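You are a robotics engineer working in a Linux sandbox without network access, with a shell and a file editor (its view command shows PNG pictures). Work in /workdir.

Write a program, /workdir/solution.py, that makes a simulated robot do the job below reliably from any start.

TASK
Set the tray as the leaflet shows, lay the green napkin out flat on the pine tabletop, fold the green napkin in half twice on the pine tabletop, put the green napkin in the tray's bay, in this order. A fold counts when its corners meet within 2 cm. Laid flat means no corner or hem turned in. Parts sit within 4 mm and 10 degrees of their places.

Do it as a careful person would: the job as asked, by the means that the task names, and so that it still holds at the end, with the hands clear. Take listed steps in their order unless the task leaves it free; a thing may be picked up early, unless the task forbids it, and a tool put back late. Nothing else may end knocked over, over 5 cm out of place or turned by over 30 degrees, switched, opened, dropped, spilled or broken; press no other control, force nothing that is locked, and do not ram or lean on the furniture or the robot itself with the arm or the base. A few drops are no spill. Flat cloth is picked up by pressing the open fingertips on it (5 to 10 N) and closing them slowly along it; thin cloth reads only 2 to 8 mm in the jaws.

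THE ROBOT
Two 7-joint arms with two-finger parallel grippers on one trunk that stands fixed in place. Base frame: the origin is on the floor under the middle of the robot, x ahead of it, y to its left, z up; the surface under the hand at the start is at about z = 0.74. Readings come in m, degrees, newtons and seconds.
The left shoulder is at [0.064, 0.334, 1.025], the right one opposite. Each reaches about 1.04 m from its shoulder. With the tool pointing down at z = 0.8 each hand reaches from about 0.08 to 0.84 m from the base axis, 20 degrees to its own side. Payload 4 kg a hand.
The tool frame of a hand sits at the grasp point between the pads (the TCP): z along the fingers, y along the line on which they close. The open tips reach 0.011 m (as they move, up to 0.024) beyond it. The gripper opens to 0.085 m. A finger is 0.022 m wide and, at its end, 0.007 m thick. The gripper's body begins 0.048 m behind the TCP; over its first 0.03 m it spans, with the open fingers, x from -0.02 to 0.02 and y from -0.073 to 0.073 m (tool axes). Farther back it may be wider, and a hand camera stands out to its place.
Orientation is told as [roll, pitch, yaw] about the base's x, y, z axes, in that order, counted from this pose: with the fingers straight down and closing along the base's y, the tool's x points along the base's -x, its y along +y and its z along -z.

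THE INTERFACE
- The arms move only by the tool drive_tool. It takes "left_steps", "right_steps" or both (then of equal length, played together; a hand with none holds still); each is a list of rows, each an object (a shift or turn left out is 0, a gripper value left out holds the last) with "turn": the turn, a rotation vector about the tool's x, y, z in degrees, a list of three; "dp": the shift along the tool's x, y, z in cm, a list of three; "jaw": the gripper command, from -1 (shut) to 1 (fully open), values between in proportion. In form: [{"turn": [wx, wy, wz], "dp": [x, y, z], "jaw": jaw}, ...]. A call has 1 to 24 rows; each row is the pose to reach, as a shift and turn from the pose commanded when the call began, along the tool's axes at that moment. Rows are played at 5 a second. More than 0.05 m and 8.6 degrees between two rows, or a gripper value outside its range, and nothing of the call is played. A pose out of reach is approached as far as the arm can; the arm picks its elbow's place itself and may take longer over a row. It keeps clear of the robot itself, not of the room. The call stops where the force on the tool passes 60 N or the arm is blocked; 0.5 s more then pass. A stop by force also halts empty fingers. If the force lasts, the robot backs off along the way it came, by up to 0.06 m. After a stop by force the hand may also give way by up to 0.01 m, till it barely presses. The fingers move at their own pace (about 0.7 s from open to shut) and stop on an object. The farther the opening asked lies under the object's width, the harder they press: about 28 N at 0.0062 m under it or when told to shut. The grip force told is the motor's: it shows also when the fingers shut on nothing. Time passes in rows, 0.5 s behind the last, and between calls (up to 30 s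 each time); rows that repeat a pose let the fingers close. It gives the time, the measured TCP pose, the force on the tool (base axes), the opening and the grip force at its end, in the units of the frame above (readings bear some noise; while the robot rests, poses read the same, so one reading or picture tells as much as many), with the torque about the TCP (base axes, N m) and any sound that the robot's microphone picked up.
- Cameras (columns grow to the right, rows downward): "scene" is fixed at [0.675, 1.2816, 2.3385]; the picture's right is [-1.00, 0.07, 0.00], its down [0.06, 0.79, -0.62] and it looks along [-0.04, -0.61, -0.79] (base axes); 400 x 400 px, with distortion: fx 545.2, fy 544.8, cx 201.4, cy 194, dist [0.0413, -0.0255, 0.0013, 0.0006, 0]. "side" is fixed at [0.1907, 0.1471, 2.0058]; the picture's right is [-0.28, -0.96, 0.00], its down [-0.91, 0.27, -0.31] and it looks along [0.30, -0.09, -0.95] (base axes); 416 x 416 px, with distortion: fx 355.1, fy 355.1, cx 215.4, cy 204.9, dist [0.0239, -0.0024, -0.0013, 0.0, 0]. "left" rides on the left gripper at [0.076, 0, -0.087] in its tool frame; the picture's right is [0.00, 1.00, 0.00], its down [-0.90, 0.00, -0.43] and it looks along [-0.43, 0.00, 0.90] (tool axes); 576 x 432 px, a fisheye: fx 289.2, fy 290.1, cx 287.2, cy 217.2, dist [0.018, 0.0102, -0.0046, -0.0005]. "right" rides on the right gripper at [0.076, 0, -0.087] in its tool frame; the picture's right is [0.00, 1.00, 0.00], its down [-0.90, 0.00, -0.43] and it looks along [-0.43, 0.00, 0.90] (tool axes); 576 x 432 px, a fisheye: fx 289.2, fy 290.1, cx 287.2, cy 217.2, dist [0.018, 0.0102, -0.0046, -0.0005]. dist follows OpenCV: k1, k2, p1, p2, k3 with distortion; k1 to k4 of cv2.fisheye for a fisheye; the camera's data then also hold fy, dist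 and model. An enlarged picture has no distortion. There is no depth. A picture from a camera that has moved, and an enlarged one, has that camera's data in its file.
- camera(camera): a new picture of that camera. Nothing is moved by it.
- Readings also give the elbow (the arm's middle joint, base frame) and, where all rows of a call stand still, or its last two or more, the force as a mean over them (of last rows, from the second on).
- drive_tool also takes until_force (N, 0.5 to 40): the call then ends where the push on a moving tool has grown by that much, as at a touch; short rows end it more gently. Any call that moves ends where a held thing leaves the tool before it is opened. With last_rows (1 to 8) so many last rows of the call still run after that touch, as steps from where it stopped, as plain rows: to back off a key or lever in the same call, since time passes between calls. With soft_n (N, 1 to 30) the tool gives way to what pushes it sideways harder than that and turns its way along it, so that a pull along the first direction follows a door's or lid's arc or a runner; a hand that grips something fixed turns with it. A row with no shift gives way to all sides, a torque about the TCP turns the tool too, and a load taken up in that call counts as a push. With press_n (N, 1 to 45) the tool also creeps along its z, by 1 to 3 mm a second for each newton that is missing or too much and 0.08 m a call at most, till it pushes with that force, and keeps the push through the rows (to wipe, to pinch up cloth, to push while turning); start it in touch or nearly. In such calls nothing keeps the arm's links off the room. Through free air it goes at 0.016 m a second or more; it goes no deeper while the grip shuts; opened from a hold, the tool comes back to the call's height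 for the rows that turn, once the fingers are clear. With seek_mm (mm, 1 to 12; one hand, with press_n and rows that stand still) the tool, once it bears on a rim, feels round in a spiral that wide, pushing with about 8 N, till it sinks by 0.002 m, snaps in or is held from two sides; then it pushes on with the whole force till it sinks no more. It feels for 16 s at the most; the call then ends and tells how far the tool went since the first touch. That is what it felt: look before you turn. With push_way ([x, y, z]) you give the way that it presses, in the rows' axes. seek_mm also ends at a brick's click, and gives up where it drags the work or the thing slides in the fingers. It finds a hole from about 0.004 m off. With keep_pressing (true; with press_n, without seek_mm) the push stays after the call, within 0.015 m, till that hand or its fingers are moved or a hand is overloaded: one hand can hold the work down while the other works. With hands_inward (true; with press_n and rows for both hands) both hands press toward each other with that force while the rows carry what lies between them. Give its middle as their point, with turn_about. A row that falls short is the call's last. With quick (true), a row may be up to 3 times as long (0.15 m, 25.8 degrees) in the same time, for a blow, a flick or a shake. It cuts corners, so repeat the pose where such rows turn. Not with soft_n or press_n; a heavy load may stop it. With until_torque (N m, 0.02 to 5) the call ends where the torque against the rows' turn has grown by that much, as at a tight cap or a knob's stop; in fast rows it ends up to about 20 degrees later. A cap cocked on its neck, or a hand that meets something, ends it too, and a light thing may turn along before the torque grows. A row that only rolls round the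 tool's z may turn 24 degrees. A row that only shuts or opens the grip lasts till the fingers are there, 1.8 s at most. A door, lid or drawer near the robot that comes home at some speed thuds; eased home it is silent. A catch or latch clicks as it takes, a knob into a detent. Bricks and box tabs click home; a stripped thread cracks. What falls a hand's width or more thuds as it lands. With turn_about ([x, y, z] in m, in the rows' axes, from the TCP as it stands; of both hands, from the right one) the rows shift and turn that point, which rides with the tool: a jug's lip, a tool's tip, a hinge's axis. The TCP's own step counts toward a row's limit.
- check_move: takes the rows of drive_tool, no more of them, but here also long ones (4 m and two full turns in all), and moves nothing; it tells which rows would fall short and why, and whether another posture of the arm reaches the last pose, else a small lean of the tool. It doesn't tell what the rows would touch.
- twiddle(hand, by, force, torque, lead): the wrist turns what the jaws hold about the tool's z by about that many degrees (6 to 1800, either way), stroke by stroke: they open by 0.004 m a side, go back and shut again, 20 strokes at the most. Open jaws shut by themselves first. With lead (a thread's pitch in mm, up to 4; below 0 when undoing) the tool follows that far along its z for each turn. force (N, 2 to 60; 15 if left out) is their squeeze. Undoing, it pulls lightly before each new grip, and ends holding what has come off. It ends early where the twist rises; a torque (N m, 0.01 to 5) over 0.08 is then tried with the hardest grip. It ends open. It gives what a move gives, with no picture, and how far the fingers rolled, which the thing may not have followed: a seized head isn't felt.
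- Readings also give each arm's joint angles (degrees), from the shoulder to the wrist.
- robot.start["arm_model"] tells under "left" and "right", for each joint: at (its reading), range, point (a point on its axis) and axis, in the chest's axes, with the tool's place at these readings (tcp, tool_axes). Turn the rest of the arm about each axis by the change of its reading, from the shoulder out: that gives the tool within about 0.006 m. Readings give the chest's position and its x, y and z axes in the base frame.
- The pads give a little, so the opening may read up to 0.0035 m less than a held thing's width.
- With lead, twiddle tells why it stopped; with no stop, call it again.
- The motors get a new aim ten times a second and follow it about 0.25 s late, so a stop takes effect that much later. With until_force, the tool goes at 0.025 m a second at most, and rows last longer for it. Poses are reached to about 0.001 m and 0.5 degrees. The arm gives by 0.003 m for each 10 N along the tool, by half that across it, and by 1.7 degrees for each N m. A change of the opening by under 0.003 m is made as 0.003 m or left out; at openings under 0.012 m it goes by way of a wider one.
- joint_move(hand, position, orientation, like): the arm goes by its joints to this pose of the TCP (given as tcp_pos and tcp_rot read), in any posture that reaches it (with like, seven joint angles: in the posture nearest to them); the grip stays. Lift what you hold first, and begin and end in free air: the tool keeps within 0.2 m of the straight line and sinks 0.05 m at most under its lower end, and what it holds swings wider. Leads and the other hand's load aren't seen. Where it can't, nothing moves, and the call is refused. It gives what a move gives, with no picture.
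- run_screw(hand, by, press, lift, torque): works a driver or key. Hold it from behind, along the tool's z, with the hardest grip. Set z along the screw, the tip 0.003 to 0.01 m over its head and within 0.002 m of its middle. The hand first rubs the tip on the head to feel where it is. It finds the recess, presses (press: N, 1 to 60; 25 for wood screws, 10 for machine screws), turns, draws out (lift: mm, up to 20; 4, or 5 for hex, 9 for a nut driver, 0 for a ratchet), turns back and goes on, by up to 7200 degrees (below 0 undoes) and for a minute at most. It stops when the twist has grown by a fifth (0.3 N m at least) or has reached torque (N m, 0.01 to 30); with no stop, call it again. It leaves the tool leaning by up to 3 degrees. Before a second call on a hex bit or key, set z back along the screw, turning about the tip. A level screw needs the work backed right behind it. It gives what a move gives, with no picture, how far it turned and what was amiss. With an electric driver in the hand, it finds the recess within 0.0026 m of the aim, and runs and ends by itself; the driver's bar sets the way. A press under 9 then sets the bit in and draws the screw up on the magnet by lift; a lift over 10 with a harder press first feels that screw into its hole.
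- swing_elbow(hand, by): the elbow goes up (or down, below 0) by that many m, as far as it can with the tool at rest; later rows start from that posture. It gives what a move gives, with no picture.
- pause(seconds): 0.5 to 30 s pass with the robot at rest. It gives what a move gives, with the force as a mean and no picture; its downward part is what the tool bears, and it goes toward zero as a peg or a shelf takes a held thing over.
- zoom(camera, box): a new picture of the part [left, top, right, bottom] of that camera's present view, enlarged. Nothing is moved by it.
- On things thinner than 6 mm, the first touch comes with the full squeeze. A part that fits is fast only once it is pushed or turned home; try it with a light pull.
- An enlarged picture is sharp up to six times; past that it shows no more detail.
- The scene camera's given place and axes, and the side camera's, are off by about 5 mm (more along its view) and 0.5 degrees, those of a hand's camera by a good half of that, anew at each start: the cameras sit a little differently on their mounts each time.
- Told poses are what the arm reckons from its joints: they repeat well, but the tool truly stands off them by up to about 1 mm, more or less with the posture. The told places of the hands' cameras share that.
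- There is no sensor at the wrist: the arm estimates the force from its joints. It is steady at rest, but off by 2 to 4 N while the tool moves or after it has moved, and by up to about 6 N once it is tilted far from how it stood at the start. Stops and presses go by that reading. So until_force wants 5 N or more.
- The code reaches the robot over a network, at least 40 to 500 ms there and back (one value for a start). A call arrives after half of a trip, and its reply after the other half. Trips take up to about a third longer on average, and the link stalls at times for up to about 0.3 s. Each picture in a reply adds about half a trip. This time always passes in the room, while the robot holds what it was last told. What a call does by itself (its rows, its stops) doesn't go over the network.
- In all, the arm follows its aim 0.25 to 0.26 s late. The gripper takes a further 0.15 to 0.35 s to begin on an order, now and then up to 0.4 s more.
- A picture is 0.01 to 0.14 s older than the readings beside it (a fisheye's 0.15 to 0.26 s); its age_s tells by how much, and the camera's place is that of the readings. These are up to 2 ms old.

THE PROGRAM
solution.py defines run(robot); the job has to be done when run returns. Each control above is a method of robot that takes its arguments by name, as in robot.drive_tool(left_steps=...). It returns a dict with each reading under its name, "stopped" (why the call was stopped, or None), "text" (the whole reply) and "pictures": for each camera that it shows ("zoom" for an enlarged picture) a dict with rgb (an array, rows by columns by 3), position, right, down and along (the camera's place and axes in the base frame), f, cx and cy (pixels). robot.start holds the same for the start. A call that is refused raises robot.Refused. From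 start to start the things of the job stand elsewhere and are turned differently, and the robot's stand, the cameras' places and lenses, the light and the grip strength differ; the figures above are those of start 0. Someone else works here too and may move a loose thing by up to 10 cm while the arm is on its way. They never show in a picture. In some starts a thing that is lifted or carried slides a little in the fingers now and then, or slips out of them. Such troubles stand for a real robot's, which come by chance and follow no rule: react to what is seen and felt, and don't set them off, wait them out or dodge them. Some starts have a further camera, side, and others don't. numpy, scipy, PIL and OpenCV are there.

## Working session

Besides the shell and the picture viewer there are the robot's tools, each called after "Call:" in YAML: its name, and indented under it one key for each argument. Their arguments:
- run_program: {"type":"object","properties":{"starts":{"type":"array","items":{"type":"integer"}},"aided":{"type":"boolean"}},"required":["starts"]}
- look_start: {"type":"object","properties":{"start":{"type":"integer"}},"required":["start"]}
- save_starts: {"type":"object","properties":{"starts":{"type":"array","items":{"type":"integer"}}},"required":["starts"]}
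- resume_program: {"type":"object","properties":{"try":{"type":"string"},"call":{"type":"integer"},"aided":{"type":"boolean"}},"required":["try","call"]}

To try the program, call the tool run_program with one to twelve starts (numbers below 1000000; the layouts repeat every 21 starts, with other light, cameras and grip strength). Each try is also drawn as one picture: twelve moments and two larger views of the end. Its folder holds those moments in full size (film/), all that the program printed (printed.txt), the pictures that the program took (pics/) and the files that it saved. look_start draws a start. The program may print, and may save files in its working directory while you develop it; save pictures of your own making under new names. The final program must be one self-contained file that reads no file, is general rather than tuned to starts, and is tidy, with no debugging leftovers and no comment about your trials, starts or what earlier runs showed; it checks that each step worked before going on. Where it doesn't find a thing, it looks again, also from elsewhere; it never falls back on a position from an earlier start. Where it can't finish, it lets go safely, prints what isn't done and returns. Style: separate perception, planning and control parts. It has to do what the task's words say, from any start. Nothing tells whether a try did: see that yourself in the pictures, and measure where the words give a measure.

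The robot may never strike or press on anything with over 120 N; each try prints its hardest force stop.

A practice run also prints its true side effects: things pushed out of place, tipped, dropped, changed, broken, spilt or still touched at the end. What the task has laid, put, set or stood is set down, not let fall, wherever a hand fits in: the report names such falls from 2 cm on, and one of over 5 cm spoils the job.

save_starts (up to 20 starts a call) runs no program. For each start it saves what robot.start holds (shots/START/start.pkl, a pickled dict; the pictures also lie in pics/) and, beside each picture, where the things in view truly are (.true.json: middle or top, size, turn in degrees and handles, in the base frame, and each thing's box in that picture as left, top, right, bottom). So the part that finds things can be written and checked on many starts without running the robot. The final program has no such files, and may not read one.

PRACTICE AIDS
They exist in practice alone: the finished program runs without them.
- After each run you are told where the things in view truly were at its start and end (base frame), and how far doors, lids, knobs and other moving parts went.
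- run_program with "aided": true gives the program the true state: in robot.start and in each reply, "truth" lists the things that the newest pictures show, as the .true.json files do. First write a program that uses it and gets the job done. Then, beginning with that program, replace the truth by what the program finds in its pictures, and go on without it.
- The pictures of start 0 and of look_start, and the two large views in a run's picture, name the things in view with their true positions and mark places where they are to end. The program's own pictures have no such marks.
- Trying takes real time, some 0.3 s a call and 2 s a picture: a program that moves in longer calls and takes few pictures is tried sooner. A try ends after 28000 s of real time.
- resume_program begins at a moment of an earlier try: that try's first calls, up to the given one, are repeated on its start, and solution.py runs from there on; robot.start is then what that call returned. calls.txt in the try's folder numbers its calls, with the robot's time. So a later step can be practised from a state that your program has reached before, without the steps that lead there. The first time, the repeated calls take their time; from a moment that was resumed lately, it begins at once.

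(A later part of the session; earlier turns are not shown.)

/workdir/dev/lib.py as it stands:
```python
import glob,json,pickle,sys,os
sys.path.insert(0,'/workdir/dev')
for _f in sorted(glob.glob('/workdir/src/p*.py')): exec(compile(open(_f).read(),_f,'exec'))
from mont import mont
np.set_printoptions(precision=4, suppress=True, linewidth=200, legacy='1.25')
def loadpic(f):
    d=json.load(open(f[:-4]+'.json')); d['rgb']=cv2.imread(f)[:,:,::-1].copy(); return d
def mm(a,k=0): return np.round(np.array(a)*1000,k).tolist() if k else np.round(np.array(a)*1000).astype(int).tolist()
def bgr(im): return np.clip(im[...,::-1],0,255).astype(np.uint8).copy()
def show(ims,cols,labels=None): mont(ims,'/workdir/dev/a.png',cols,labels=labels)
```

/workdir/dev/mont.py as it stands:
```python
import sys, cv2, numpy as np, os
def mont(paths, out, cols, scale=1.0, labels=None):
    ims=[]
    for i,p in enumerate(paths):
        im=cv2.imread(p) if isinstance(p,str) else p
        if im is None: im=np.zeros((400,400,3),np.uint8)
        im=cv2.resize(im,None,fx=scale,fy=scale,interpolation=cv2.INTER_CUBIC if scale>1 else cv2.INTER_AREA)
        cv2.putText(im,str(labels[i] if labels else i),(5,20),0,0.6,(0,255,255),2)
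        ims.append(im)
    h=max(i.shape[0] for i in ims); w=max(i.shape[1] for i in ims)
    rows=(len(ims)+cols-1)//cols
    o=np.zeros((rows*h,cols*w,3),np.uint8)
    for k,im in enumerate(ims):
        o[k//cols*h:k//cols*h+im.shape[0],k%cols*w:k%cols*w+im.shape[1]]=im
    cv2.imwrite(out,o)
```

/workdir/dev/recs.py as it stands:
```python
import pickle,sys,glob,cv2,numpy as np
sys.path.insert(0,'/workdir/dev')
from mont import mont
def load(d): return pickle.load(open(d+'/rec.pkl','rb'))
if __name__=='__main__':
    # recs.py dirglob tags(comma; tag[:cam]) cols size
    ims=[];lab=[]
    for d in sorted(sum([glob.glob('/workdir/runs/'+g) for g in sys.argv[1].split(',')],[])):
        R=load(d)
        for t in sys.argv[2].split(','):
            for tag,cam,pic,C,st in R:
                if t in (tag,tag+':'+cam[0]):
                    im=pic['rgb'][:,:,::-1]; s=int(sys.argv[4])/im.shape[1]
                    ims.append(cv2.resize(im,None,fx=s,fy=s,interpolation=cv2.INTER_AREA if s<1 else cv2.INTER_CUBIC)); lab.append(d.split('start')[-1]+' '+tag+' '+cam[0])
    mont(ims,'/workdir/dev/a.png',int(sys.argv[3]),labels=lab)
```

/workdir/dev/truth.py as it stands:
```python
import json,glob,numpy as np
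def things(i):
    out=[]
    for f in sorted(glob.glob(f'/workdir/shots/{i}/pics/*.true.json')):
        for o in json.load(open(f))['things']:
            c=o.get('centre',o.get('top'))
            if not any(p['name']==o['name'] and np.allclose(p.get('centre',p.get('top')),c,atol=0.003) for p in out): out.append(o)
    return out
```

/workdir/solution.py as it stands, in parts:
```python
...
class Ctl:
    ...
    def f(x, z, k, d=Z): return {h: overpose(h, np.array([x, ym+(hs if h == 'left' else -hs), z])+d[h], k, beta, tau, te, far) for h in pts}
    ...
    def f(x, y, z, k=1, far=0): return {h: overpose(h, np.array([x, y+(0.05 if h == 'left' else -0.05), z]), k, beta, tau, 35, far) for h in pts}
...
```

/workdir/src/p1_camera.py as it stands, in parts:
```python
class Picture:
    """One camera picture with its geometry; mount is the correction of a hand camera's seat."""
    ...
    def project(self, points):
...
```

```bash
cd /workdir && df -h /workdir | tail -1
python3 - <<'E'
import sys; sys.path.insert(0,'/workdir/dev')
from truth import things
import numpy as np
for i in range(21):
    T=things(i); T=T if isinstance(T,list) else list(T.values()); T=[o for x in T for o in (x if isinstance(x,list) else [x])]
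    g=lambda n:[o for o in T if o['name']==n]
    c=g('thanks card'); o=g('mini orange pumpkin'); w=g('mini white pumpkin'); l=g('tray leaflet')
    print(i,*[(x[0]['centre'][:2],x[0]['yaw']) if x else None for x in (c,o,w,l)])
E
cat > src/p0_head.py <<'E'
"""Sets the guest tray as its leaflet shows, folds the napkin twice and lays it in the tray's bay.

Lengths are in metres and angles in degrees, in the robot's base frame.
"""
from dataclasses import dataclass, replace

import cv2
import numpy as np
from scipy import ndimage, optimize
from scipy.spatial.transform import Rotation as Rot

# ======================================================================================================
# The robot and the things of the job
# ======================================================================================================

HANDS = ('left', 'right')
SHOULDER = {'left': np.array([0.064, 0.334, 1.025]), 'right': np.array([0.064, -0.334, 1.025])}
UPPER_ARM, FOREARM, HAND_LENGTH = 0.4208, 0.3143, 0.3095
FULL_GAP = 0.085
CAMERA_SEAT = np.array([0.076, 0.0, -0.087])
CAMERA_AXES = np.array([[0, 1, 0], [-0.9026, 0, -0.4304], [-0.4304, 0, 0.9026]]).T
UP = np.array([0.0, 0.0, 1.0])

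TABLE_Z = 0.740
TRAY_TOP = TABLE_Z + 0.026
TRAY_HALF = np.array([0.180, 0.115])
BAY_CENTRE, BAY_HALF, BAY_Z = np.array([-0.061, 0.0]), np.array([0.110, 0.106]), TABLE_Z + 0.008
WELLS = [(0.138, 0.074, 0.0245), (0.138, -0.074, 0.0245), (0.0795, 0.027, 0.0215), (0.0795, -0.027, 0.0215),
         (0.0795, 0.081, 0.0175), (0.0795, -0.081, 0.0175)]
SLOT = (0.142, 0.0)


@dataclass(frozen=True)
class Kind:
    """A kind of part: its size and the height over its foot at which the pads take it."""
    name: str
    radius: float
    height: float
    grip: float


CUP = Kind('copper cup', 0.023, 0.040, 0.029)
CANDLE = Kind('votive candle', 0.018, 0.063, 0.054)
CARD = Kind('thanks card', 0.029, 0.060, 0.050)
WHITE_PUMPKIN = Kind('mini white pumpkin', 0.0195, 0.033, 0.024)
ORANGE_PUMPKIN = Kind('mini orange pumpkin', 0.0195, 0.034, 0.024)
SALT = Kind('salt shaker', 0.016, 0.058, 0.038)
PEPPER = Kind('pepper shaker', 0.016, 0.058, 0.038)


@dataclass(frozen=True, eq=False)
class Part:
    """A part that stands with the middle of its foot at a point; yaw 0 is the turn that the leaflet shows."""
    kind: Kind
    foot: np.ndarray
    yaw: float = 0.0


@dataclass(frozen=True)
class Frame:
    """A place and a turn on the table."""
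    x: float
    y: float
    yaw: float

    def point(self, local, z):
        local = np.asarray(local, float)
        return (np.array([self.x, self.y, 0]) + local[..., :1] * unit(self.yaw) + local[..., 1:2] * unit(self.yaw + 90)
                + np.asarray(z)[..., None] * UP)

    def local(self, points):
        offset = np.asarray(points)[..., :2] - [self.x, self.y]
        return np.stack([offset @ unit(self.yaw)[:2], offset @ unit(self.yaw + 90)[:2]], -1)


class Trouble(Exception):
    """A step did not work."""


def unit(angle):
    angle = np.radians(angle)
    return np.stack([np.cos(angle), np.sin(angle), 0 * angle], -1)


def bearing(vector):
    return np.degrees(np.arctan2(vector[..., 1], vector[..., 0]))


def wrap(angle, period=360):
    return (angle + period / 2) % period - period / 2


def norm(vector):
    return np.linalg.norm(vector, axis=-1)
E
cat > src/q1_poses.py <<'E'
# ======================================================================================================
# Planning
# ======================================================================================================
# A pose is [x, y, z, heading, lean x, lean y]: the TCP, the direction of the camera's side of the hand, and
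# how far the wrist leans from upright toward +x and +y.

def pose(point, heading=0.0, lean=(0.0, 0.0)):
    return np.r_[point, heading, lean[:2]].astype(float)


def shifted(q, offset):
    return q + np.r_[offset, 0, 0, 0]


def tool_axes(q):
    lean = Rot.from_rotvec([-q[5], q[4], 0], degrees=True)
    return (lean * Rot.from_euler('z', q[3], degrees=True)).as_matrix() * [1, -1, -1]


def pose_of(point, axes, near_heading):
    back = -axes[:, 2]
    lean = unit(bearing(back)) * np.degrees(np.arctan2(norm(back[:2]), back[2]))
    heading = bearing(Rot.from_rotvec([lean[1], -lean[0], 0], degrees=True).apply(axes[:, 0]))
    return pose(point, near_heading + wrap(heading - near_heading), lean)


def tip_length(gap):
    """How far the fingertips reach beyond the TCP at an opening."""
    return np.interp(gap, [0, 0.02, 0.035, 0.05, 0.07, FULL_GAP], [0.0245, 0.024, 0.0228, 0.0207, 0.016, 0.011])


def tips_at(point, heading, lean=(0.0, 0.0), gap=0.0, inset=0.0):
    """The pose that has the point between the fingers, inset behind their tips."""
    q = pose(point, heading, lean)
    return shifted(q, -tool_axes(q)[:, 2] * (tip_length(gap) - inset))


def posture(hand, q):
    """Joint angles for a pose with the elbow straight up, and the wrist's distance from the shoulder."""
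    axes = tool_axes(q)
    wrist = q[:3] - HAND_LENGTH * axes[:, 2] - SHOULDER[hand]
    span = norm(wrist)
    d = np.clip(span, 0.15, UPPER_ARM + FOREARM - 1e-4)
    azimuth = bearing(wrist)
    rise = np.arccos((UPPER_ARM ** 2 + d ** 2 - FOREARM ** 2) / (2 * UPPER_ARM * d))
    shoulder = np.degrees(np.arctan2(norm(wrist[:2]), wrist[2]) - rise)
    elbow = np.degrees(np.arccos((d ** 2 - UPPER_ARM ** 2 - FOREARM ** 2) / (2 * UPPER_ARM * FOREARM)))
    forearm = Rot.from_euler('ZY', [azimuth, shoulder + elbow], degrees=True).as_matrix()
    relative = forearm.T @ axes
    swivel, bend = bearing(relative[:, 2]), np.degrees(np.arccos(np.clip(relative[2, 2], -1, 1)))
    if abs(swivel) > 90:
        swivel, bend = wrap(swivel + 180), -bend
    roll = bearing((Rot.from_euler('ZY', [swivel, bend], degrees=True).as_matrix().T @ relative)[:, 0])
    plain_roll = azimuth - q[3]
    roll = plain_roll + wrap(roll + 180 - plain_roll)
    side = 1 if hand == 'left' else -1
    return np.array([-side * azimuth, shoulder, 0, elbow, side * swivel, bend, side * roll]), span


def arm_strain(hand, q):
    """0 for a comfortable pose; 1 and more for one that the arm should not be sent to."""
    joints, span = posture(hand, q)
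    return max(0, (span - 0.66) / 0.058, (0.33 - span) / 0.06, (abs(joints[5]) - 95) / 17, (abs(joints[6]) - 110) / 45)


def smooth_paths(starts, goals, step, hold):
    """Rows that take the hands together through their way points, starting and ending gently."""
    ways = {hand: np.vstack([starts[hand], goal]) for hand, goal in goals.items()}
    legs = [np.diff(way, axis=0) for way in ways.values()]
    lengths = np.max([np.maximum(norm(leg[:, :3]) / step, norm(leg[:, 3:]) / 8) for leg in legs], axis=0)
    knots = np.r_[0, np.cumsum(lengths + 1e-6)]
    count = int(np.ceil(knots[-1]))
    speed = np.r_[0.5, np.ones(count), 0.5] if count > 2 else np.ones(count)
    stations = np.r_[np.cumsum(speed) / speed.sum(), np.ones(hold)] * knots[-1]
    return {hand: np.array([np.interp(stations, knots, column) for column in way.T]).T for hand, way in ways.items()}


def in_open_view(local):
    """Whether points, given in a hand camera's axes, show in its picture clear of the open fingers."""
    flat = local[..., :2]
    u, v = np.moveaxis(flat / (norm(flat)[..., None] + 1e-9) * np.arctan2(norm(flat), local[..., 2])[..., None], -1, 0)
    return (np.hypot(u, v) < 0.95) & (v > -0.70) & ((v < 0.10) | ((abs(u) < 0.27) & (v < 0.52)))


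def view_pose(hand, points, height, heading, clearance=None):
    """A reachable pose whose camera, that high over the points, sees them from as nearly above as it can."""
    points = np.atleast_2d(points)
    middle = points.mean(0)
    home = bearing(SHOULDER[hand] - middle)
    best, least = None, np.inf
    for back in (0, 0.03, 0.06, 0.10, 0.15, 0.20, 0.26):
        eye = middle + back * unit(home) + height * UP
        for pitch in (0, -12, -24):
            for lean in (0, 10, 20, 30, 40, -15):
                q = pose(eye, heading, pitch * unit(heading) + lean * unit(home))
                axes = tool_axes(q)
                q[:3] -= axes @ CAMERA_SEAT
                local = (points - eye) @ axes @ CAMERA_AXES
                off_centre = norm(local.mean(0)[:2] / local.mean(0)[2] - [0, -0.2])
                cost = 20 * (1 - in_open_view(local).mean()) + 6 * back / height + 2 * off_centre + norm(q[4:]) / 100
                if cost >= least:
                    continue
                strain = arm_strain(hand, q)
                if strain < 1 and cost + strain / 2 < least and (clearance is None or clearance(q) > 0.02):
                    best, least = q, cost + strain / 2
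    return best
E
cat > src/q2_grasps.py <<'E'
def hand_points(gap):
    """Points on the outside of the hand at an opening, in its own axes."""
    points = []
    for back in np.r_[0:0.0851:0.0085]:
        thick = np.interp(back, [0, 0.015, 0.0375, 0.051, 0.085], [0.007, 0.009, 0.016, 0.032, 0.067 - gap / 2])
        wide = np.interp(back, [0.025, 0.035, 0.055], [0.011, 0.014, 0.020])
        points += [(x, side * (gap / 2 + y), tip_length(gap) - back)
                   for x in (-wide, 0, wide) for y in (0, thick / 2, thick) for side in (-1, 1)]
    points += [(x, y, -0.048) for x in (-0.02, 0, 0.02) for y in np.r_[-0.03:0.031:0.015]]
    for back, radius in ((0.075, 0.04), (0.10, 0.065), (0.14, 0.07), (0.19, 0.075), (0.25, 0.05), (0.31, 0.06)):
        points += list(unit(np.r_[0:360:30]) * radius - back * UP)
    points += [CAMERA_SEAT + [x, y, z] for x in (-0.02, 0.025) for y in (-0.022, 0.022) for z in (-0.03, 0.015)]
    return np.array(points)


@dataclass(frozen=True)
class Solid:
    """An upright box with rounded corners; without sides it is a cylinder."""
    frame: Frame
    half: tuple
    radius: float
    top: float

    def distance(self, points):
        outside = abs(self.frame.local(points)) - self.half
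        flat = norm(np.maximum(outside, 0)) + np.minimum(outside.max(-1), 0) - self.radius
        above = points[..., 2] - self.top
        return np.hypot(np.maximum(flat, 0), np.maximum(above, 0)) + np.minimum(np.maximum(flat, above), 0)


def solid_of(part):
    frame, top = Frame(*part.foot[:2], part.yaw), part.foot[2] + part.kind.height
    if part.kind is CARD:
        return Solid(frame, (0.001, CARD.radius), 0, top)
    return Solid(frame, (0, 0), part.kind.radius, top + 0.003)


def clearance(q, outline, solids):
    points = q[:3] + outline @ tool_axes(q).T
    return min(points[:, 2].min() - TABLE_Z + 0.008, *(solid.distance(points).min() for solid in solids))


@dataclass(frozen=True)
class Grasp:
    """How the hand stands to a part: its heading at the pick, its pitch, and its turn on the way."""
    heading: float
    pitch: float
    turn: float


def open_gap(kind):
    return 2 * kind.radius + 0.012


def loose_gap(kind):
    return 2 * kind.radius + 0.006


def holding_pose(part, heading, pitch):
    return tips_at(part.foot + part.kind.grip * UP, heading, pitch * unit(heading), 2 * part.kind.radius, inset=0.011)


def stance_cost(part, heading, pitch, outline, solids):
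    """How awkward it is to hold a part thus; infinite where the arm or the neighbours forbid it."""
    q = holding_pose(part, heading, pitch)
    strain = max(arm_strain('right', shifted(q, rise * UP)) for rise in (0, 0.11))
    if strain >= 1:
        return np.inf
    room = clearance(q, outline, solids)
    return np.inf if room < 0.002 else strain ** 2 + 4 * max(0, 1 - room / 0.012) ** 2


def plan_grasp(part, goal, solids, keep_yaw):
    """The least awkward grasp that serves both to pick a part up and to set it down at its goal."""
    if part.kind is CARD:
        headings = part.yaw + np.array([-180, 0, 180])
    else:
        headings = np.r_[-150:181:10]
    pick_outline, place_outline = hand_points(open_gap(part.kind)), hand_points(loose_gap(part.kind))
    turn = wrap(goal.yaw - part.yaw)
    best, least = None, np.inf
    for pitch in (0, -10, -20, 10, -28, 20, -35, -42, 30, -50):
        cost = (pitch / 25) ** 2 * (2 if pitch > 0 else 1)
        if cost >= least:
            continue
        picks = np.array([stance_cost(part, heading, pitch, pick_outline, solids) for heading in headings])
        for turns in ([turn], [turn - 360 * np.sign(turn)]) if keep_yaw else [None]:
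            ends = headings if turns is None else headings + turns
            places = np.array([stance_cost(goal, heading, pitch, place_outline, solids) for heading in ends])
            total = cost + picks[:, None] + places + (abs(ends - headings[:, None]) + abs(ends - goal.yaw)) / 200
            if turns is not None:
                total = np.where(np.eye(len(headings)), total, np.inf)
            i, j = np.unravel_index(total.argmin(), total.shape)
            if total[i, j] < least:
                best, least = Grasp(headings[i], pitch, ends[j] - headings[i]), total[i, j]
    return best, least
E
cat > src/r1_arms.py <<'E'
# ======================================================================================================
# Control
# ======================================================================================================

class Arms:
    """Moves the hands through poses and takes pictures with their cameras."""

    def __init__(self, robot):
        self.robot = robot
        self.reading = robot.start
        self.heading = dict.fromkeys(HANDS, 0.0)
        self.mount = {hand: np.zeros(6) for hand in HANDS}

    def pose(self, hand):
        axes = Rot.from_euler('xyz', self.reading[hand + '_tcp_rot'], degrees=True).as_matrix() * [-1, 1, -1]
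        return pose_of(self.reading[hand + '_tcp_pos'], axes, self.heading[hand])

    def gap(self, hand):
        return self.reading[hand + '_finger_gap']

    def grips(self, hand):
        return self.reading[hand + '_grasp_force'] > 12

    def stopped(self):
        return self.reading['stopped'] or ''

    def play(self, paths, gap=None, **options):
        """Plays rows of poses, in as many calls as they need, up to the first stop."""
        base = {hand: self.pose(hand) for hand in paths}
        jaw = {} if gap is None else {'jaw': float(np.clip(2 * gap / FULL_GAP - 1, -1, 1))}
        count = len(next(iter(paths.values())))
        for rows in np.array_split(np.arange(count), -(-count // 24)):
            steps = {}
            for hand, path in paths.items():
                back = tool_axes(base[hand]).T
                steps[hand + '_steps'] = [
                    dict(dp=(100 * back @ (path[row][:3] - base[hand][:3])).tolist(),
                         turn=Rot.from_matrix(back @ tool_axes(path[row])).as_rotvec(degrees=True).tolist(), **jaw)
                    for row in rows]
                self.heading[hand] = (base[hand][3] + path[rows[-1]][3]) / 2
                base[hand] = path[rows[-1]]
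            self.reading = self.robot.drive_tool(**steps, **options)
            for hand in paths:
                self.heading[hand] = self.pose(hand)[3]
                if options:
                    base[hand] = self.pose(hand)
            if self.stopped() or any(norm((self.pose(hand) - base[hand])[:3]) > 0.02 for hand in paths):
                break

    def move(self, goals, gap=None, step=0.04, hold=0, **options):
        """Takes hands through poses: {hand: pose or poses}, or a list of such with one pose a hand."""
        if isinstance(goals, list):
            goals = {hand: [goal[hand] for goal in goals] for hand in goals[0]}
        goals = {hand: np.atleast_2d(goal) for hand, goal in goals.items()}
        self.play(smooth_paths({hand: self.pose(hand) for hand in goals}, goals, step, hold), gap, **options)
        if options or ('held thing' in self.stopped() and gap is None):
            return
        if self.stopped() and 'held thing' in self.stopped():
            self.play(smooth_paths({hand: self.pose(hand) for hand in goals}, goals, step, hold), gap)
        for hand, goal in goals.items():
            if norm((self.pose(hand) - goal[-1])[:3]) > 0.015:
                raise Trouble(f'the {hand} hand fell short of its goal: {self.stopped() or "out of reach"}')

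    def shift(self, hands, offset, **options):
        self.move({hand: shifted(self.pose(hand), offset) for hand in hands}, **options)

    def wait(self, hands, rows, gap=None, **options):
        self.play({hand: [self.pose(hand)] * rows for hand in hands}, gap, **options)

    def shut(self, hands, gap=0.0):
        for rows in (3, 1, 1, 1):
            self.wait(hands, rows, gap)
            if not self.stopped() and all(self.grips(hand) for hand in hands):
                return

    def reseat(self, hand, q):
        """Goes to a pose in free air by the joints, so that the elbow ends up and the wrist unwound."""
        turn = Rot.from_matrix(tool_axes(q) * [-1, 1, -1]).as_euler('xyz', degrees=True)
        self.reading = self.robot.joint_move(hand=hand, position=q[:3].tolist(), orientation=turn.tolist(),
                                             like=posture(hand, q)[0].tolist())
        self.heading[hand] = q[3]

    def look(self, hand):
        return Picture(self.robot.camera(camera=hand)['pictures'][hand], self.mount[hand])

    def zoom(self, hand, points):
        """An enlarged picture of the part of the hand camera's view that holds the points."""
        q = self.pose(hand)
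        axes = tool_axes(q)
        lens = self.robot.start['pictures'][hand]
        view = Picture({**lens, 'position': q[:3] + axes @ CAMERA_SEAT,
                        **dict(zip(('right', 'down', 'along'), (axes @ CAMERA_AXES).T))}, self.mount[hand])
        pixels = view.project(np.reshape(points, (-1, 3)))
        half = np.clip(np.ptp(pixels, axis=0).max() / 2, 20, view.height / 2)
        middle = np.clip((pixels.min(0) + pixels.max(0)) / 2, half, [view.width - half, view.height - half])
        reply = self.robot.zoom(camera=hand, box=np.r_[middle - half, middle + half].tolist())
        return Picture(reply['pictures']['zoom'], self.mount[hand])
E
sed -i "s#glob.glob('/workdir/src/p\*.py')#glob.glob('/workdir/src/[pq]*.py')#" dev/lib.py
python3 - <<'E'
import sys; sys.path.insert(0,'/workdir/dev')
from lib import *
from recs import load
for d in ('025_start29','025_start12'):
  for tag,cam,pic,C,st in load('/workdir/runs/'+d)[::3]:
    h=cam; ax=Rot.from_euler('xyz',st[h+'_tcp_rot'],degrees=True).as_matrix()*[-1,1,-1]; q=pose_of(st[h+'_tcp_pos'],ax,0)
    print(tag,h,q.round(2),posture(h,q)[0].round(),st[h+'_joint angles'])
E
```

```text
/dev/vda        252G  2.7G   79G   4% /
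0 ([0.695, -0.387], -85.0) ([0.438, -0.367], -81.0) ([0.466, -0.447], -93.0) None
1 ([0.784, -0.289], -87.0) ([0.453, -0.255], -104.0) ([0.563, -0.245], 74.0) ([0.895, 0.105], -90.0)
2 ([0.868, -0.248], -101.0) ([0.513, -0.183], -105.0) ([0.494, -0.308], -145.0) None
3 ([0.737, -0.262], -110.0) ([0.547, -0.222], -93.0) ([0.642, -0.237], 88.0) None
4 ([0.756, -0.335], -69.0) ([0.486, -0.309], -113.0) ([0.547, -0.475], -44.0) ([0.841, 0.002], -91.0)
5 ([0.873, -0.305], -56.0) ([0.641, -0.226], -86.0) ([0.515, -0.229], 24.0) None
6 ([0.772, -0.424], -93.0) ([0.424, -0.343], -82.0) ([0.59, -0.368], -173.0) None
7 ([0.703, -0.28], -91.0) ([0.459, -0.267], -92.0) ([0.367, -0.241], 33.0) None
8 ([0.758, -0.47], -112.0) ([0.477, -0.396], -92.0) ([0.674, -0.585], -112.0) None
9 ([0.72, -0.319], -116.0) ([0.459, -0.294], -85.0) ([0.475, -0.363], 77.0) None
10 ([0.692, -0.256], -82.0) ([0.487, -0.212], -82.0) ([0.669, -0.36], -26.0) ([0.793, 0.101], -91.0)
11 ([0.841, -0.331], -127.0) ([0.506, -0.343], -93.0) ([0.751, -0.452], 46.0) ([0.899, -0.05], -90.0)
12 ([0.657, -0.466], -91.0) ([0.428, -0.431], -106.0) ([0.335, -0.467], 98.0) None
13 ([0.784, -0.198], -126.0) ([0.468, -0.265], -83.0) ([0.394, -0.371], 72.0) None
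14 ([0.749, -0.302], -96.0) ([0.517, -0.301], -81.0) ([0.583, -0.314], -145.0) None
15 ([0.749, -0.31], -109.0) ([0.499, -0.249], -95.0) ([0.467, -0.413], -144.0) ([0.849, 0.05], -90.0)
16 ([0.646, -0.284], -90.0) ([0.409, -0.23], -112.0) ([0.612, -0.423], -25.0) ([0.799, 0.05], -90.0)
17 ([0.696, -0.289], -114.0) ([0.569, -0.244], -74.0) ([0.777, -0.303], 150.0) None
18 ([0.806, -0.31], -88.0) ([0.524, -0.243], -82.0) ([0.602, -0.414], 115.0) None
19 ([0.688, -0.255], -51.0) ([0.474, -0.301], -79.0) ([0.456, -0.379], -69.0) ([0.842, 0.037], -91.0)
20 ([0.668, -0.37], -96.0) ([0.444, -0.281], -120.0) ([0.546, -0.43], 47.0) ([0.84, 0.008], -89.0)
flat0 left [ 0.54  0.12  1.1   0.1   0.   -0.4 ] [ 25.  30.   0.  56.   0.  94. -25.] [21.1, 30.8, -5.5, 55.4, 3.2, 94.1, -25.7]
edge1 right [  0.44   0.11   0.9  -44.88   0.51 -14.87] [ 44.  37.   0.  84. -14.  50. -80.] [43.7, 37.4, 0.9, 83.6, -15.3, 50.1, -78.9]
down1 left [ 0.58  0.46  0.77 90.13  0.09 37.1 ] [-32.  61.   0.  70. -32.  73. -42.] [-33.4, 62.2, -3.2, 68.5, -29.6, 73.1, -43.9]
free1 right [  0.54   0.1    0.88 -89.93  -0.04 -36.9 ] [ 27.  44.   0.  85. -50.  44. -82.] [6.5, 50.1, -36.2, 84.1, -9.6, 33.8, -110.0]
edge2 left [ 0.46  0.4   0.95 -0.    0.1  -0.1 ] [-10.  19.   0. 103.   0.  58.  10.] [-15.4, 19.6, -6.6, 102.0, 2.7, 58.6, 7.8]
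down2 left [ 0.57  0.45  0.78 89.77  0.24 37.1 ] [-31.  59.   0.  74. -33.  71. -41.] [-25.1, 59.9, 11.3, 73.4, -41.7, 75.7, -36.0]
free2 right [  0.54   0.27   0.88 -89.93  -0.04 -36.8 ] [  41.   55.    0.   59.  -39.   46. -108.] [33.5, 56.9, -17.3, 58.8, -19.4, 42.2, -118.1]
bay right [ 0.53 -0.22  1.    0.    0.    0.4 ] [ 14.  26.   0.  81.   0.  73. -14.] [-7.8, 30.7, -34.9, 79.8, 18.0, 75.2, -28.0]
flat0 left [ 0.47  0.18  1.1   0.   -0.    0.1 ] [ 20.  16.   0.  77.  -0.  86. -20.] [14.2, 16.9, -7.4, 76.7, 2.0, 86.4, -21.4]
edge1 right [  0.34   0.16   0.9  -44.99   0.27 -14.95] [ 56.  34.   0.  90. -12.  44. -93.] [56.3, 34.1, 1.3, 89.8, -13.5, 44.6, -91.5]
down1 left [ 0.49  0.52  0.77 90.07 -0.21 37.3 ] [-42.  57.   0.  80. -29.  71. -32.] [-42.0, 57.9, -0.4, 79.0, -28.2, 72.0, -32.5]
free1 right [  0.49   0.15   0.88 -90.2   -0.13 -36.7 ] [ 35.  42.   0.  90. -53.  38. -85.] [14.2, 47.5, -35.1, 88.6, -9.4, 27.4, -117.2]
edge2 left [ 0.36  0.45  0.95 -0.3   0.5   0.2 ] [-21.   9.   0. 117.  -0.  55.  22.] [-23.0, 9.6, -0.9, 115.8, 0.1, 55.2, 22.3]
down2 left [ 0.47  0.5   0.78 89.67  0.3  36.9 ] [-41.  54.   0.  87. -29.  68. -30.] [-32.3, 55.5, 15.9, 86.0, -39.7, 74.5, -22.0]
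free2 right [  0.47   0.33   0.88 -90.07  -0.21 -36.7 ] [  50.   54.    0.   62.  -37.   40. -116.] [57.0, 54.6, 17.6, 62.8, -55.0, 46.5, -106.8]
bay right [ 0.43 -0.22  1.    0.    0.3   0.5 ] [ 17.  14.   0.  99.   0.  67. -18.] [32.5, 14.4, 20.3, 99.5, -5.0, 67.4, -10.9]
```

```bash
cd /workdir && cat > dev/dbg.py <<'E'
import pickle, os, re, traceback
np.set_printoptions(precision=4, suppress=True, linewidth=200, legacy='1.25')
LOG = open('log.txt', 'a')
def log(*a): print(*a, file=LOG, flush=True)
def mm(a, k=0): return np.round(np.array(a)*1000, k).tolist() if k else np.round(np.array(a)*1000).astype(int).tolist()
def startno():
    m = re.search(r'start(\d+)', os.getcwd()); return int(m.group(1)) if m else -1
class Spy:
    """records every picture with the truth"""
    def __init__(s, robot): s.r = robot; s.tag = ''; s.truth = robot.start.get('truth', []); s.start = robot.start; s.Refused = robot.Refused; s.last = robot.start; s.f = open('rec.pk', 'wb'); s.n = 0
    def __getattr__(s, name):
        def call(**kw):
            r = getattr(s.r, name)(**kw); s.n += 1
            if name in ('camera', 'zoom'):
                s.truth = r.get('truth', []); pic = dict(next(iter(r['pictures'].values()))); pic['rgb'] = cv2.imencode('.png', pic['rgb'])[1]
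                pickle.dump(dict(tag=s.tag, cam=kw['camera'], pic=pic, truth=s.truth, n=s.n, st={k: v for k, v in s.last.items() if k not in ('pictures', 'truth')}), s.f); s.f.flush()
            else:
                s.last = r
                if r.get('stopped') and not kw.get('until_force'): log('  stop', s.n, s.tag, r['stopped'][:110])
            return r
        return call
    def things(s, name): return [o for o in s.truth if o['name'] == name]
E
cat > dev/x1.py <<'E'
def tpart(spy, kind, near):
    os_ = spy.things(kind.name)
    if not os_: return None
    o = min(os_, key=lambda o: norm(np.array(o['centre'][:2])-near[:2]))
    p = Part(kind, np.r_[o['centre'][:2], o['foot_top_z'][0]], wrap(o['yaw']+90)); return p, o
def ring(p, r, z0, z1): return np.array([p*[1, 1, 0]+unit(a)*r+z*UP for a in (0, 90, 180, 270) for z in (z0, z1)])
def main(spy):
    A = Arms(spy); R = 'right'; T0 = spy.start['truth']
    bay = [o for o in T0 if o['name'] == "tray's bay"][0]['top']; tray = Frame(bay[0]+0.061, bay[1], 0)
    A.reseat('left', pose([0.47, 0.36, 1.03])); A.reseat(R, pose([0.45, -0.25, 1.15], 0, (-15, 0)))
    spy.tag = 'over'; A.look(R)
    for x in (-0.08, 0.18):
        A.move({R: view_pose(R, tray.point([[x+a, -0.26+b] for a in (-0.13, 0.13) for b in (-0.15, 0.15)], 0.76), 0.34, 0)}, hold=1); spy.tag = 'parts'; A.look(R)
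    block = tray.point([[a, b] for a in (0.04, 0.19) for b in (-0.125, 0.125)], TRAY_TOP); whole = tray.point([[a, b] for a in (-0.23, 0.19) for b in (-0.125, 0.125)], TRAY_TOP)
    for pts, h, head in ((whole, 0.34, -70), (block, 0.19, 0), (block, 0.24, 95)):
        q = view_pose(R, pts, h, head); A.move({R: q}, hold=1); spy.tag = 'cal'; A.zoom(R, pts)
    A.move({R: pose([0.45, -0.35, 1.05])})
    for pts, h, head in ((whole, 0.32, -100), (block, 0.24, 20)):
        q = view_pose('left', pts, h, head); A.move({'left': q}, hold=1); spy.tag = 'call'; A.zoom('left', pts)
    A.move({'left': pose([0.45, 0.40, 1.05])})
    parts = []
    kinds = {k.name: k for k in (CUP, CANDLE, CARD, WHITE_PUMPKIN, ORANGE_PUMPKIN, SALT, PEPPER)}
    for o in T0:
        if o['name'] in kinds: parts.append(Part(kinds[o['name']], np.r_[o['centre'][:2], o['foot_top_z'][0]], wrap(o['yaw']+90)))
    card = [p for p in parts if p.kind is CARD][0]
    fixed = [Solid(tray, tuple(TRAY_HALF), 0, TRAY_TOP), Solid(Frame(*card.foot[:2], card.yaw), (0.0175, 0.045), 0, 0.756), Solid(Frame(tray.x, tray.y-0.97, 0), (2, 0.5), 0, 2)]
    for k in range(6): fixed.append(Solid(Frame(tray.x+0.30, tray.y+0.15, 0), (0.097-k*0.016, 0.24), 0, TABLE_Z+0.045*(k+1)))
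    jobs = [(CUP, WELLS[0]), (CUP, WELLS[1]), (CANDLE, WELLS[0]), (CANDLE, WELLS[1]), (CARD, SLOT), (WHITE_PUMPKIN, WELLS[2]), (ORANGE_PUMPKIN, WELLS[3]), (SALT, WELLS[4]), (PEPPER, WELLS[5])]
    done = []
    for kind, w in jobs:
        part = min([p for p in parts if p.kind is kind], key=lambda p: p.foot[0]); parts.remove(part); nm = kind.name.split()[-2][:4]+kind.name.split()[-1][:3]
        goal = Part(kind, tray.point(w[:2], 0.760 if kind is CANDLE else 0.756), 0); solids = fixed+[solid_of(p) for p in parts+done]
        pts = ring(part.foot, 0.05, 0.74, 0.80); q = view_pose(R, pts, 0.20, 0, lambda q: clearance(q, hand_points(0.085), solids))
        if abs(A.reading['right_joint angles'][2]) > 45: A.reseat(R, q)
        A.move({R: q}, gap=FULL_GAP, hold=1); spy.tag = 'look '+nm; A.zoom(R, pts)
        for k in range(3):
            p2, o = tpart(spy, kind, part.foot) or (part, None)
            if norm(p2.foot-part.foot) > 0.003: log('MOVED', k, nm, mm(p2.foot-part.foot), o['tilt'])
            elif k: break
            part = p2; g, cost = plan_grasp(part, goal, solids, kind in (CARD, WHITE_PUMPKIN, ORANGE_PUMPKIN))
            if g is None: log('no plan', nm); g, cost = plan_grasp(part, goal, solids, False)
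            q = holding_pose(part, g.heading, g.pitch)
            A.move({R: [shifted(q, 0.11*UP), shifted(q, (kind.height-kind.grip+0.035)*UP)]}, gap=FULL_GAP, hold=1); spy.tag = 'pre '+nm; A.zoom(R, ring(part.foot, 0.045, 0.74, 0.81))
        A.wait([R], 2, open_gap(kind)); A.move({R: q}, step=0.02, hold=1); e0 = mm(A.pose(R)-q, 1)[:3]; A.shut([R]); gap0 = A.gap(R)
        def inhand(tag):
            now = A.pose(R); spy.tag = tag+' '+nm; ax = tool_axes(now); pad = now[:3]+ax[:, 2]*0.011
            A.zoom(R, ring(pad, 0.04, pad[2]-kind.grip-0.02, pad[2]+0.02)); t = tpart(spy, kind, pad)
            if t is None: return None
            c = np.array(t[1]['centre']); want = pad+(t[1]['size'][2]/2-kind.grip)*UP; d = c-want
            return mm([d@unit(now[3]), d@unit(now[3]-90), d[2]]), t[1]['tilt']
        A.shift([R], 0.02*UP, step=0.01); A.shift([R], 0.085*UP, step=0.03); s1 = A.stopped(); h1 = inhand('held')
        q = holding_pose(goal, g.heading+g.turn, g.pitch); above = 0.055 if kind is CANDLE else 0.025
        if not s1: A.move({R: [shifted(q, 0.09*UP), shifted(q, above*UP)]}, hold=1); s1 = A.stopped()
        h2 = inhand('aim')
        if s1 or A.gap(R) < 0.01:
            log('LOST', nm, h1, h2, A.gap(R)); A.move({R: pose(np.r_[A.pose(R)[:2], 1.0], A.pose(R)[3], A.pose(R)[4:])}, gap=FULL_GAP); spy.tag = 'lost'; A.look(R); log([(o['centre'], o['tilt']) for o in spy.things(kind.name)]); continue
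        A.move({R: shifted(q, -0.008*UP)}, step=0.01, until_force=6); z1 = mm(A.pose(R)-q, 1)[:3]; F = A.reading['right_force']; z2 = ''
        if z1[2] > 6:
            ax = tool_axes(A.pose(R)); A.wait([R], 2, press_n=8, seek_mm=4, push_way=(ax.T@-UP).tolist()); z2 = ('seek', mm(A.pose(R)-q, 1)[:3], A.stopped(), A.reading['text'][-200:] if kind is CARD else '')
        A.wait([R], 3, loose_gap(kind)); A.move({R: shifted(q, 0.10*UP)}, step=0.025); spy.tag = 'set '+nm; A.zoom(R, ring(goal.foot, 0.05, 0.75, 0.83))
        t = tpart(spy, kind, goal.foot); done.append(goal)
        log(nm, (g.heading, g.pitch, g.turn), round(cost, 1), 'e', e0, 'gap', gap0, h1, h2, 'z', z1, F[2], z2, '->', t and (mm(t[0].foot-goal.foot), t[0].yaw, t[1]['tilt']))
    q = view_pose(R, block, 0.26, 0); A.move({R: q}, gap=FULL_GAP, hold=1); spy.tag = 'final'; A.zoom(R, np.r_[block, block+0.06*UP])
def run(robot):
    try: main(Spy(robot))
    except Exception: log(traceback.format_exc()[-500:])
E
cat src/p0* src/p1* src/q1* src/q2* src/r1* dev/dbg.py dev/x1.py > solution.py; python3 - <<'E'
import sys,time; sys.path.insert(0,'/workdir/dev')
from lib import *
from truth import things
kinds = {k.name: k for k in (CUP, CANDLE, CARD, WHITE_PUMPKIN, ORANGE_PUMPKIN, SALT, PEPPER)}
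jobs = [(CUP, WELLS[0]), (CUP, WELLS[1]), (CANDLE, WELLS[0]), (CANDLE, WELLS[1]), (CARD, SLOT), (WHITE_PUMPKIN, WELLS[2]), (ORANGE_PUMPKIN, WELLS[3]), (SALT, WELLS[4]), (PEPPER, WELLS[5])]
for i in range(21):
    T=things(i); T=T if isinstance(T,list) else list(T.values()); T0=[o for x in T for o in (x if isinstance(x,list) else [x])]
    bay = [o for o in T0 if o['name'] == "tray's bay"][0]['top']; tray = Frame(bay[0]+0.061, bay[1], 0)
    parts=[Part(kinds[o['name']], np.r_[o['centre'][:2], o['foot_top_z'][0]], wrap(o['yaw']+90)) for o in T0 if o['name'] in kinds]
    card = [p for p in parts if p.kind is CARD][0]
    fixed = [Solid(tray, tuple(TRAY_HALF), 0, TRAY_TOP), Solid(Frame(*card.foot[:2], card.yaw), (0.0175, 0.045), 0, 0.756), Solid(Frame(tray.x, tray.y-0.97, 0), (2, 0.5), 0, 2)]
    for k in range(6): fixed.append(Solid(Frame(tray.x+0.30, tray.y+0.15, 0), (0.097-k*0.016, 0.24), 0, TABLE_Z+0.045*(k+1)))
    done=[];out=[];t=time.time()
    for kind,w in jobs:
        c=[p for p in parts if p.kind is kind]
        if not c: out.append('-'); continue
        part = min(c, key=lambda p: p.foot[0]); parts.remove(part)
        goal = Part(kind, tray.point(w[:2], 0.760 if kind is CANDLE else 0.756), 0); solids = fixed+[solid_of(p) for p in parts+done]
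        g,cost=plan_grasp(part, goal, solids, kind in (CARD, WHITE_PUMPKIN, ORANGE_PUMPKIN)); done.append(goal)
        out.append(g and f'{g.pitch}/{cost:.1f}')
    block = tray.point([[a, b] for a in (0.04, 0.19) for b in (-0.125, 0.125)], TRAY_TOP); whole = tray.point([[a, b] for a in (-0.23, 0.19) for b in (-0.125, 0.125)], TRAY_TOP)
    V=[view_pose('right',*a) for a in ((whole, 0.34, -70), (block, 0.19, 0), (block, 0.24, 95))]+[view_pose('left',*a) for a in ((whole, 0.32, -100), (block, 0.24, 20))]
    print(i,*out,round(time.time()-t,1),[v is not None for v in V])
E
```

```text
0 0/0.8 -10/1.2 0/1.9 0/1.4 -10/0.3 0/1.9 0/2.1 0/0.6 -10/0.5 4.2 [True, True, True, True, True]
1 -20/1.8 -10/0.8 None -10/2.5 -20/0.8 0/3.6 0/2.2 -10/1.2 -10/0.5 4.7 [True, True, True, True, True]
2 -28/3.0 -20/1.8 None None -28/1.7 -10/4.1 -10/3.3 -20/1.6 -10/0.6 5.2 [True, True, True, True, True]
3 -20/2.4 -10/1.7 None None -20/1.2 -10/5.0 -10/3.5 -20/1.4 -10/0.5 5.6 [True, True, True, True, True]
4 -10/0.8 -20/2.2 -10/2.4 0/1.6 -10/0.4 0/2.1 0/2.1 -10/0.5 0/0.6 5.4 [True, True, True, True, True]
5 -20/2.5 -20/1.7 None None -28/2.1 -10/3.9 -10/3.3 -20/1.3 -10/0.8 5.2 [True, True, True, True, True]
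6 -10/0.9 -10/1.0 -10/2.7 0/2.2 -10/0.5 0/2.3 0/2.1 -20/1.2 -10/0.5 4.5 [True, True, True, True, True]
7 -10/1.4 0/0.5 -10/2.6 None -10/0.3 0/2.5 0/2.0 -10/0.6 -10/0.5 4.8 [True, True, True, True, True]
8 -10/0.8 -10/0.8 -10/2.4 None -10/0.5 0/2.1 0/2.0 -10/0.5 -10/0.5 4.5 [True, True, True, True, True]
9 -10/0.8 0/0.5 -10/2.4 0/1.5 -10/0.4 0/3.1 0/2.2 -10/0.5 0/0.5 5.3 [True, True, True, True, True]
10 -10/1.1 -10/1.1 -10/2.5 0/1.4 -10/0.3 0/2.2 0/2.1 -10/1.2 0/0.6 4.7 [True, True, True, True, True]
11 -10/0.9 -10/0.8 -10/2.7 0/2.2 None 0/3.5 0/2.0 -10/0.5 -10/0.5 5.0 [True, True, True, True, True]
12 0/0.5 10/1.5 0/1.6 0/1.4 -10/0.3 0/3.0 0/2.1 -10/0.5 -10/0.5 5.0 [True, True, True, True, True]
13 -10/0.9 -10/1.0 -10/2.6 0/1.6 None 0/3.1 0/2.1 -10/0.6 0/0.5 5.0 [True, True, True, True, True]
14 -10/1.3 -20/1.7 -10/3.2 -10/2.4 -10/0.5 0/2.3 0/2.1 -10/0.7 -10/0.5 4.8 [True, True, True, True, True]
15 -10/1.2 0/0.5 -10/2.6 None -10/0.4 0/2.1 0/2.0 -10/0.6 -10/0.5 4.3 [True, True, True, True, True]
16 0/1.0 0/0.4 0/1.8 0/1.4 -10/0.3 0/2.2 0/2.1 -10/0.5 10/0.9 4.9 [True, True, True, True, True]
17 -10/0.9 0/0.5 -10/2.9 None -10/0.4 -10/4.1 0/2.1 -10/0.6 -10/0.5 5.0 [True, True, True, True, True]
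18 -20/2.6 -10/1.7 None None -20/1.1 -10/4.2 -10/3.0 -20/1.4 -10/0.5 5.5 [True, True, True, True, True]
19 -10/0.9 -20/1.8 -10/2.9 -10/2.4 -10/0.5 0/2.0 0/2.1 -10/0.8 -10/0.5 4.9 [True, True, True, True, True]
20 -10/0.8 -10/0.8 0/2.4 0/1.5 -10/0.3 0/2.8 0/2.2 -10/0.5 -10/0.5 4.6 [True, True, True, True, True]
```

```bash
cd /workdir && sed -i "s/CANDLE = Kind('votive candle', 0.018, 0.063, 0.054)/CANDLE = Kind('votive candle', 0.018, 0.063, 0.056)/" src/p0_head.py && sed -i 's/part.kind.radius, top + 0.003)/part.kind.radius, top)/' src/q2_grasps.py && python3 - <<'E'
s=open('/workdir/dev/x1.py').read()
s=s.replace("spy.tag = 'over'; A.look(R)","spy.tag = 'over'; A.look(R); leaf = (spy.things('tray leaflet') or [dict(centre=[tray.x+0.3, tray.y+0.13])])[0]['centre']; log(startno(), 'leaf', mm(tray.local(leaf)), len(spy.things('tray leaflet')))")
s=s.replace("Solid(Frame(tray.x+0.30, tray.y+0.15, 0), (0.097-k*0.016, 0.24)","Solid(Frame(leaf[0], leaf[1], 0), (0.097-k*0.016, 0.21)")
s=s.replace("    parts = []\n","    parts = []; T0 = T0+[o for o in extra if not any(o['name'] == p['name'] and norm(np.array(o.get('centre', [0]*3))-p.get('centre', [0]*3)) < 0.02 for p in T0)]\n").replace("    for x in (-0.08, 0.18):","    extra = spy.truth\n    for x in (-0.08, 0.18):")
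open('/workdir/dev/x1.py','w').write(s)
E
cat src/p0* src/p1* src/q1* src/q2* src/r1* dev/dbg.py dev/x1.py > solution.py
```

```text
(no output)
```

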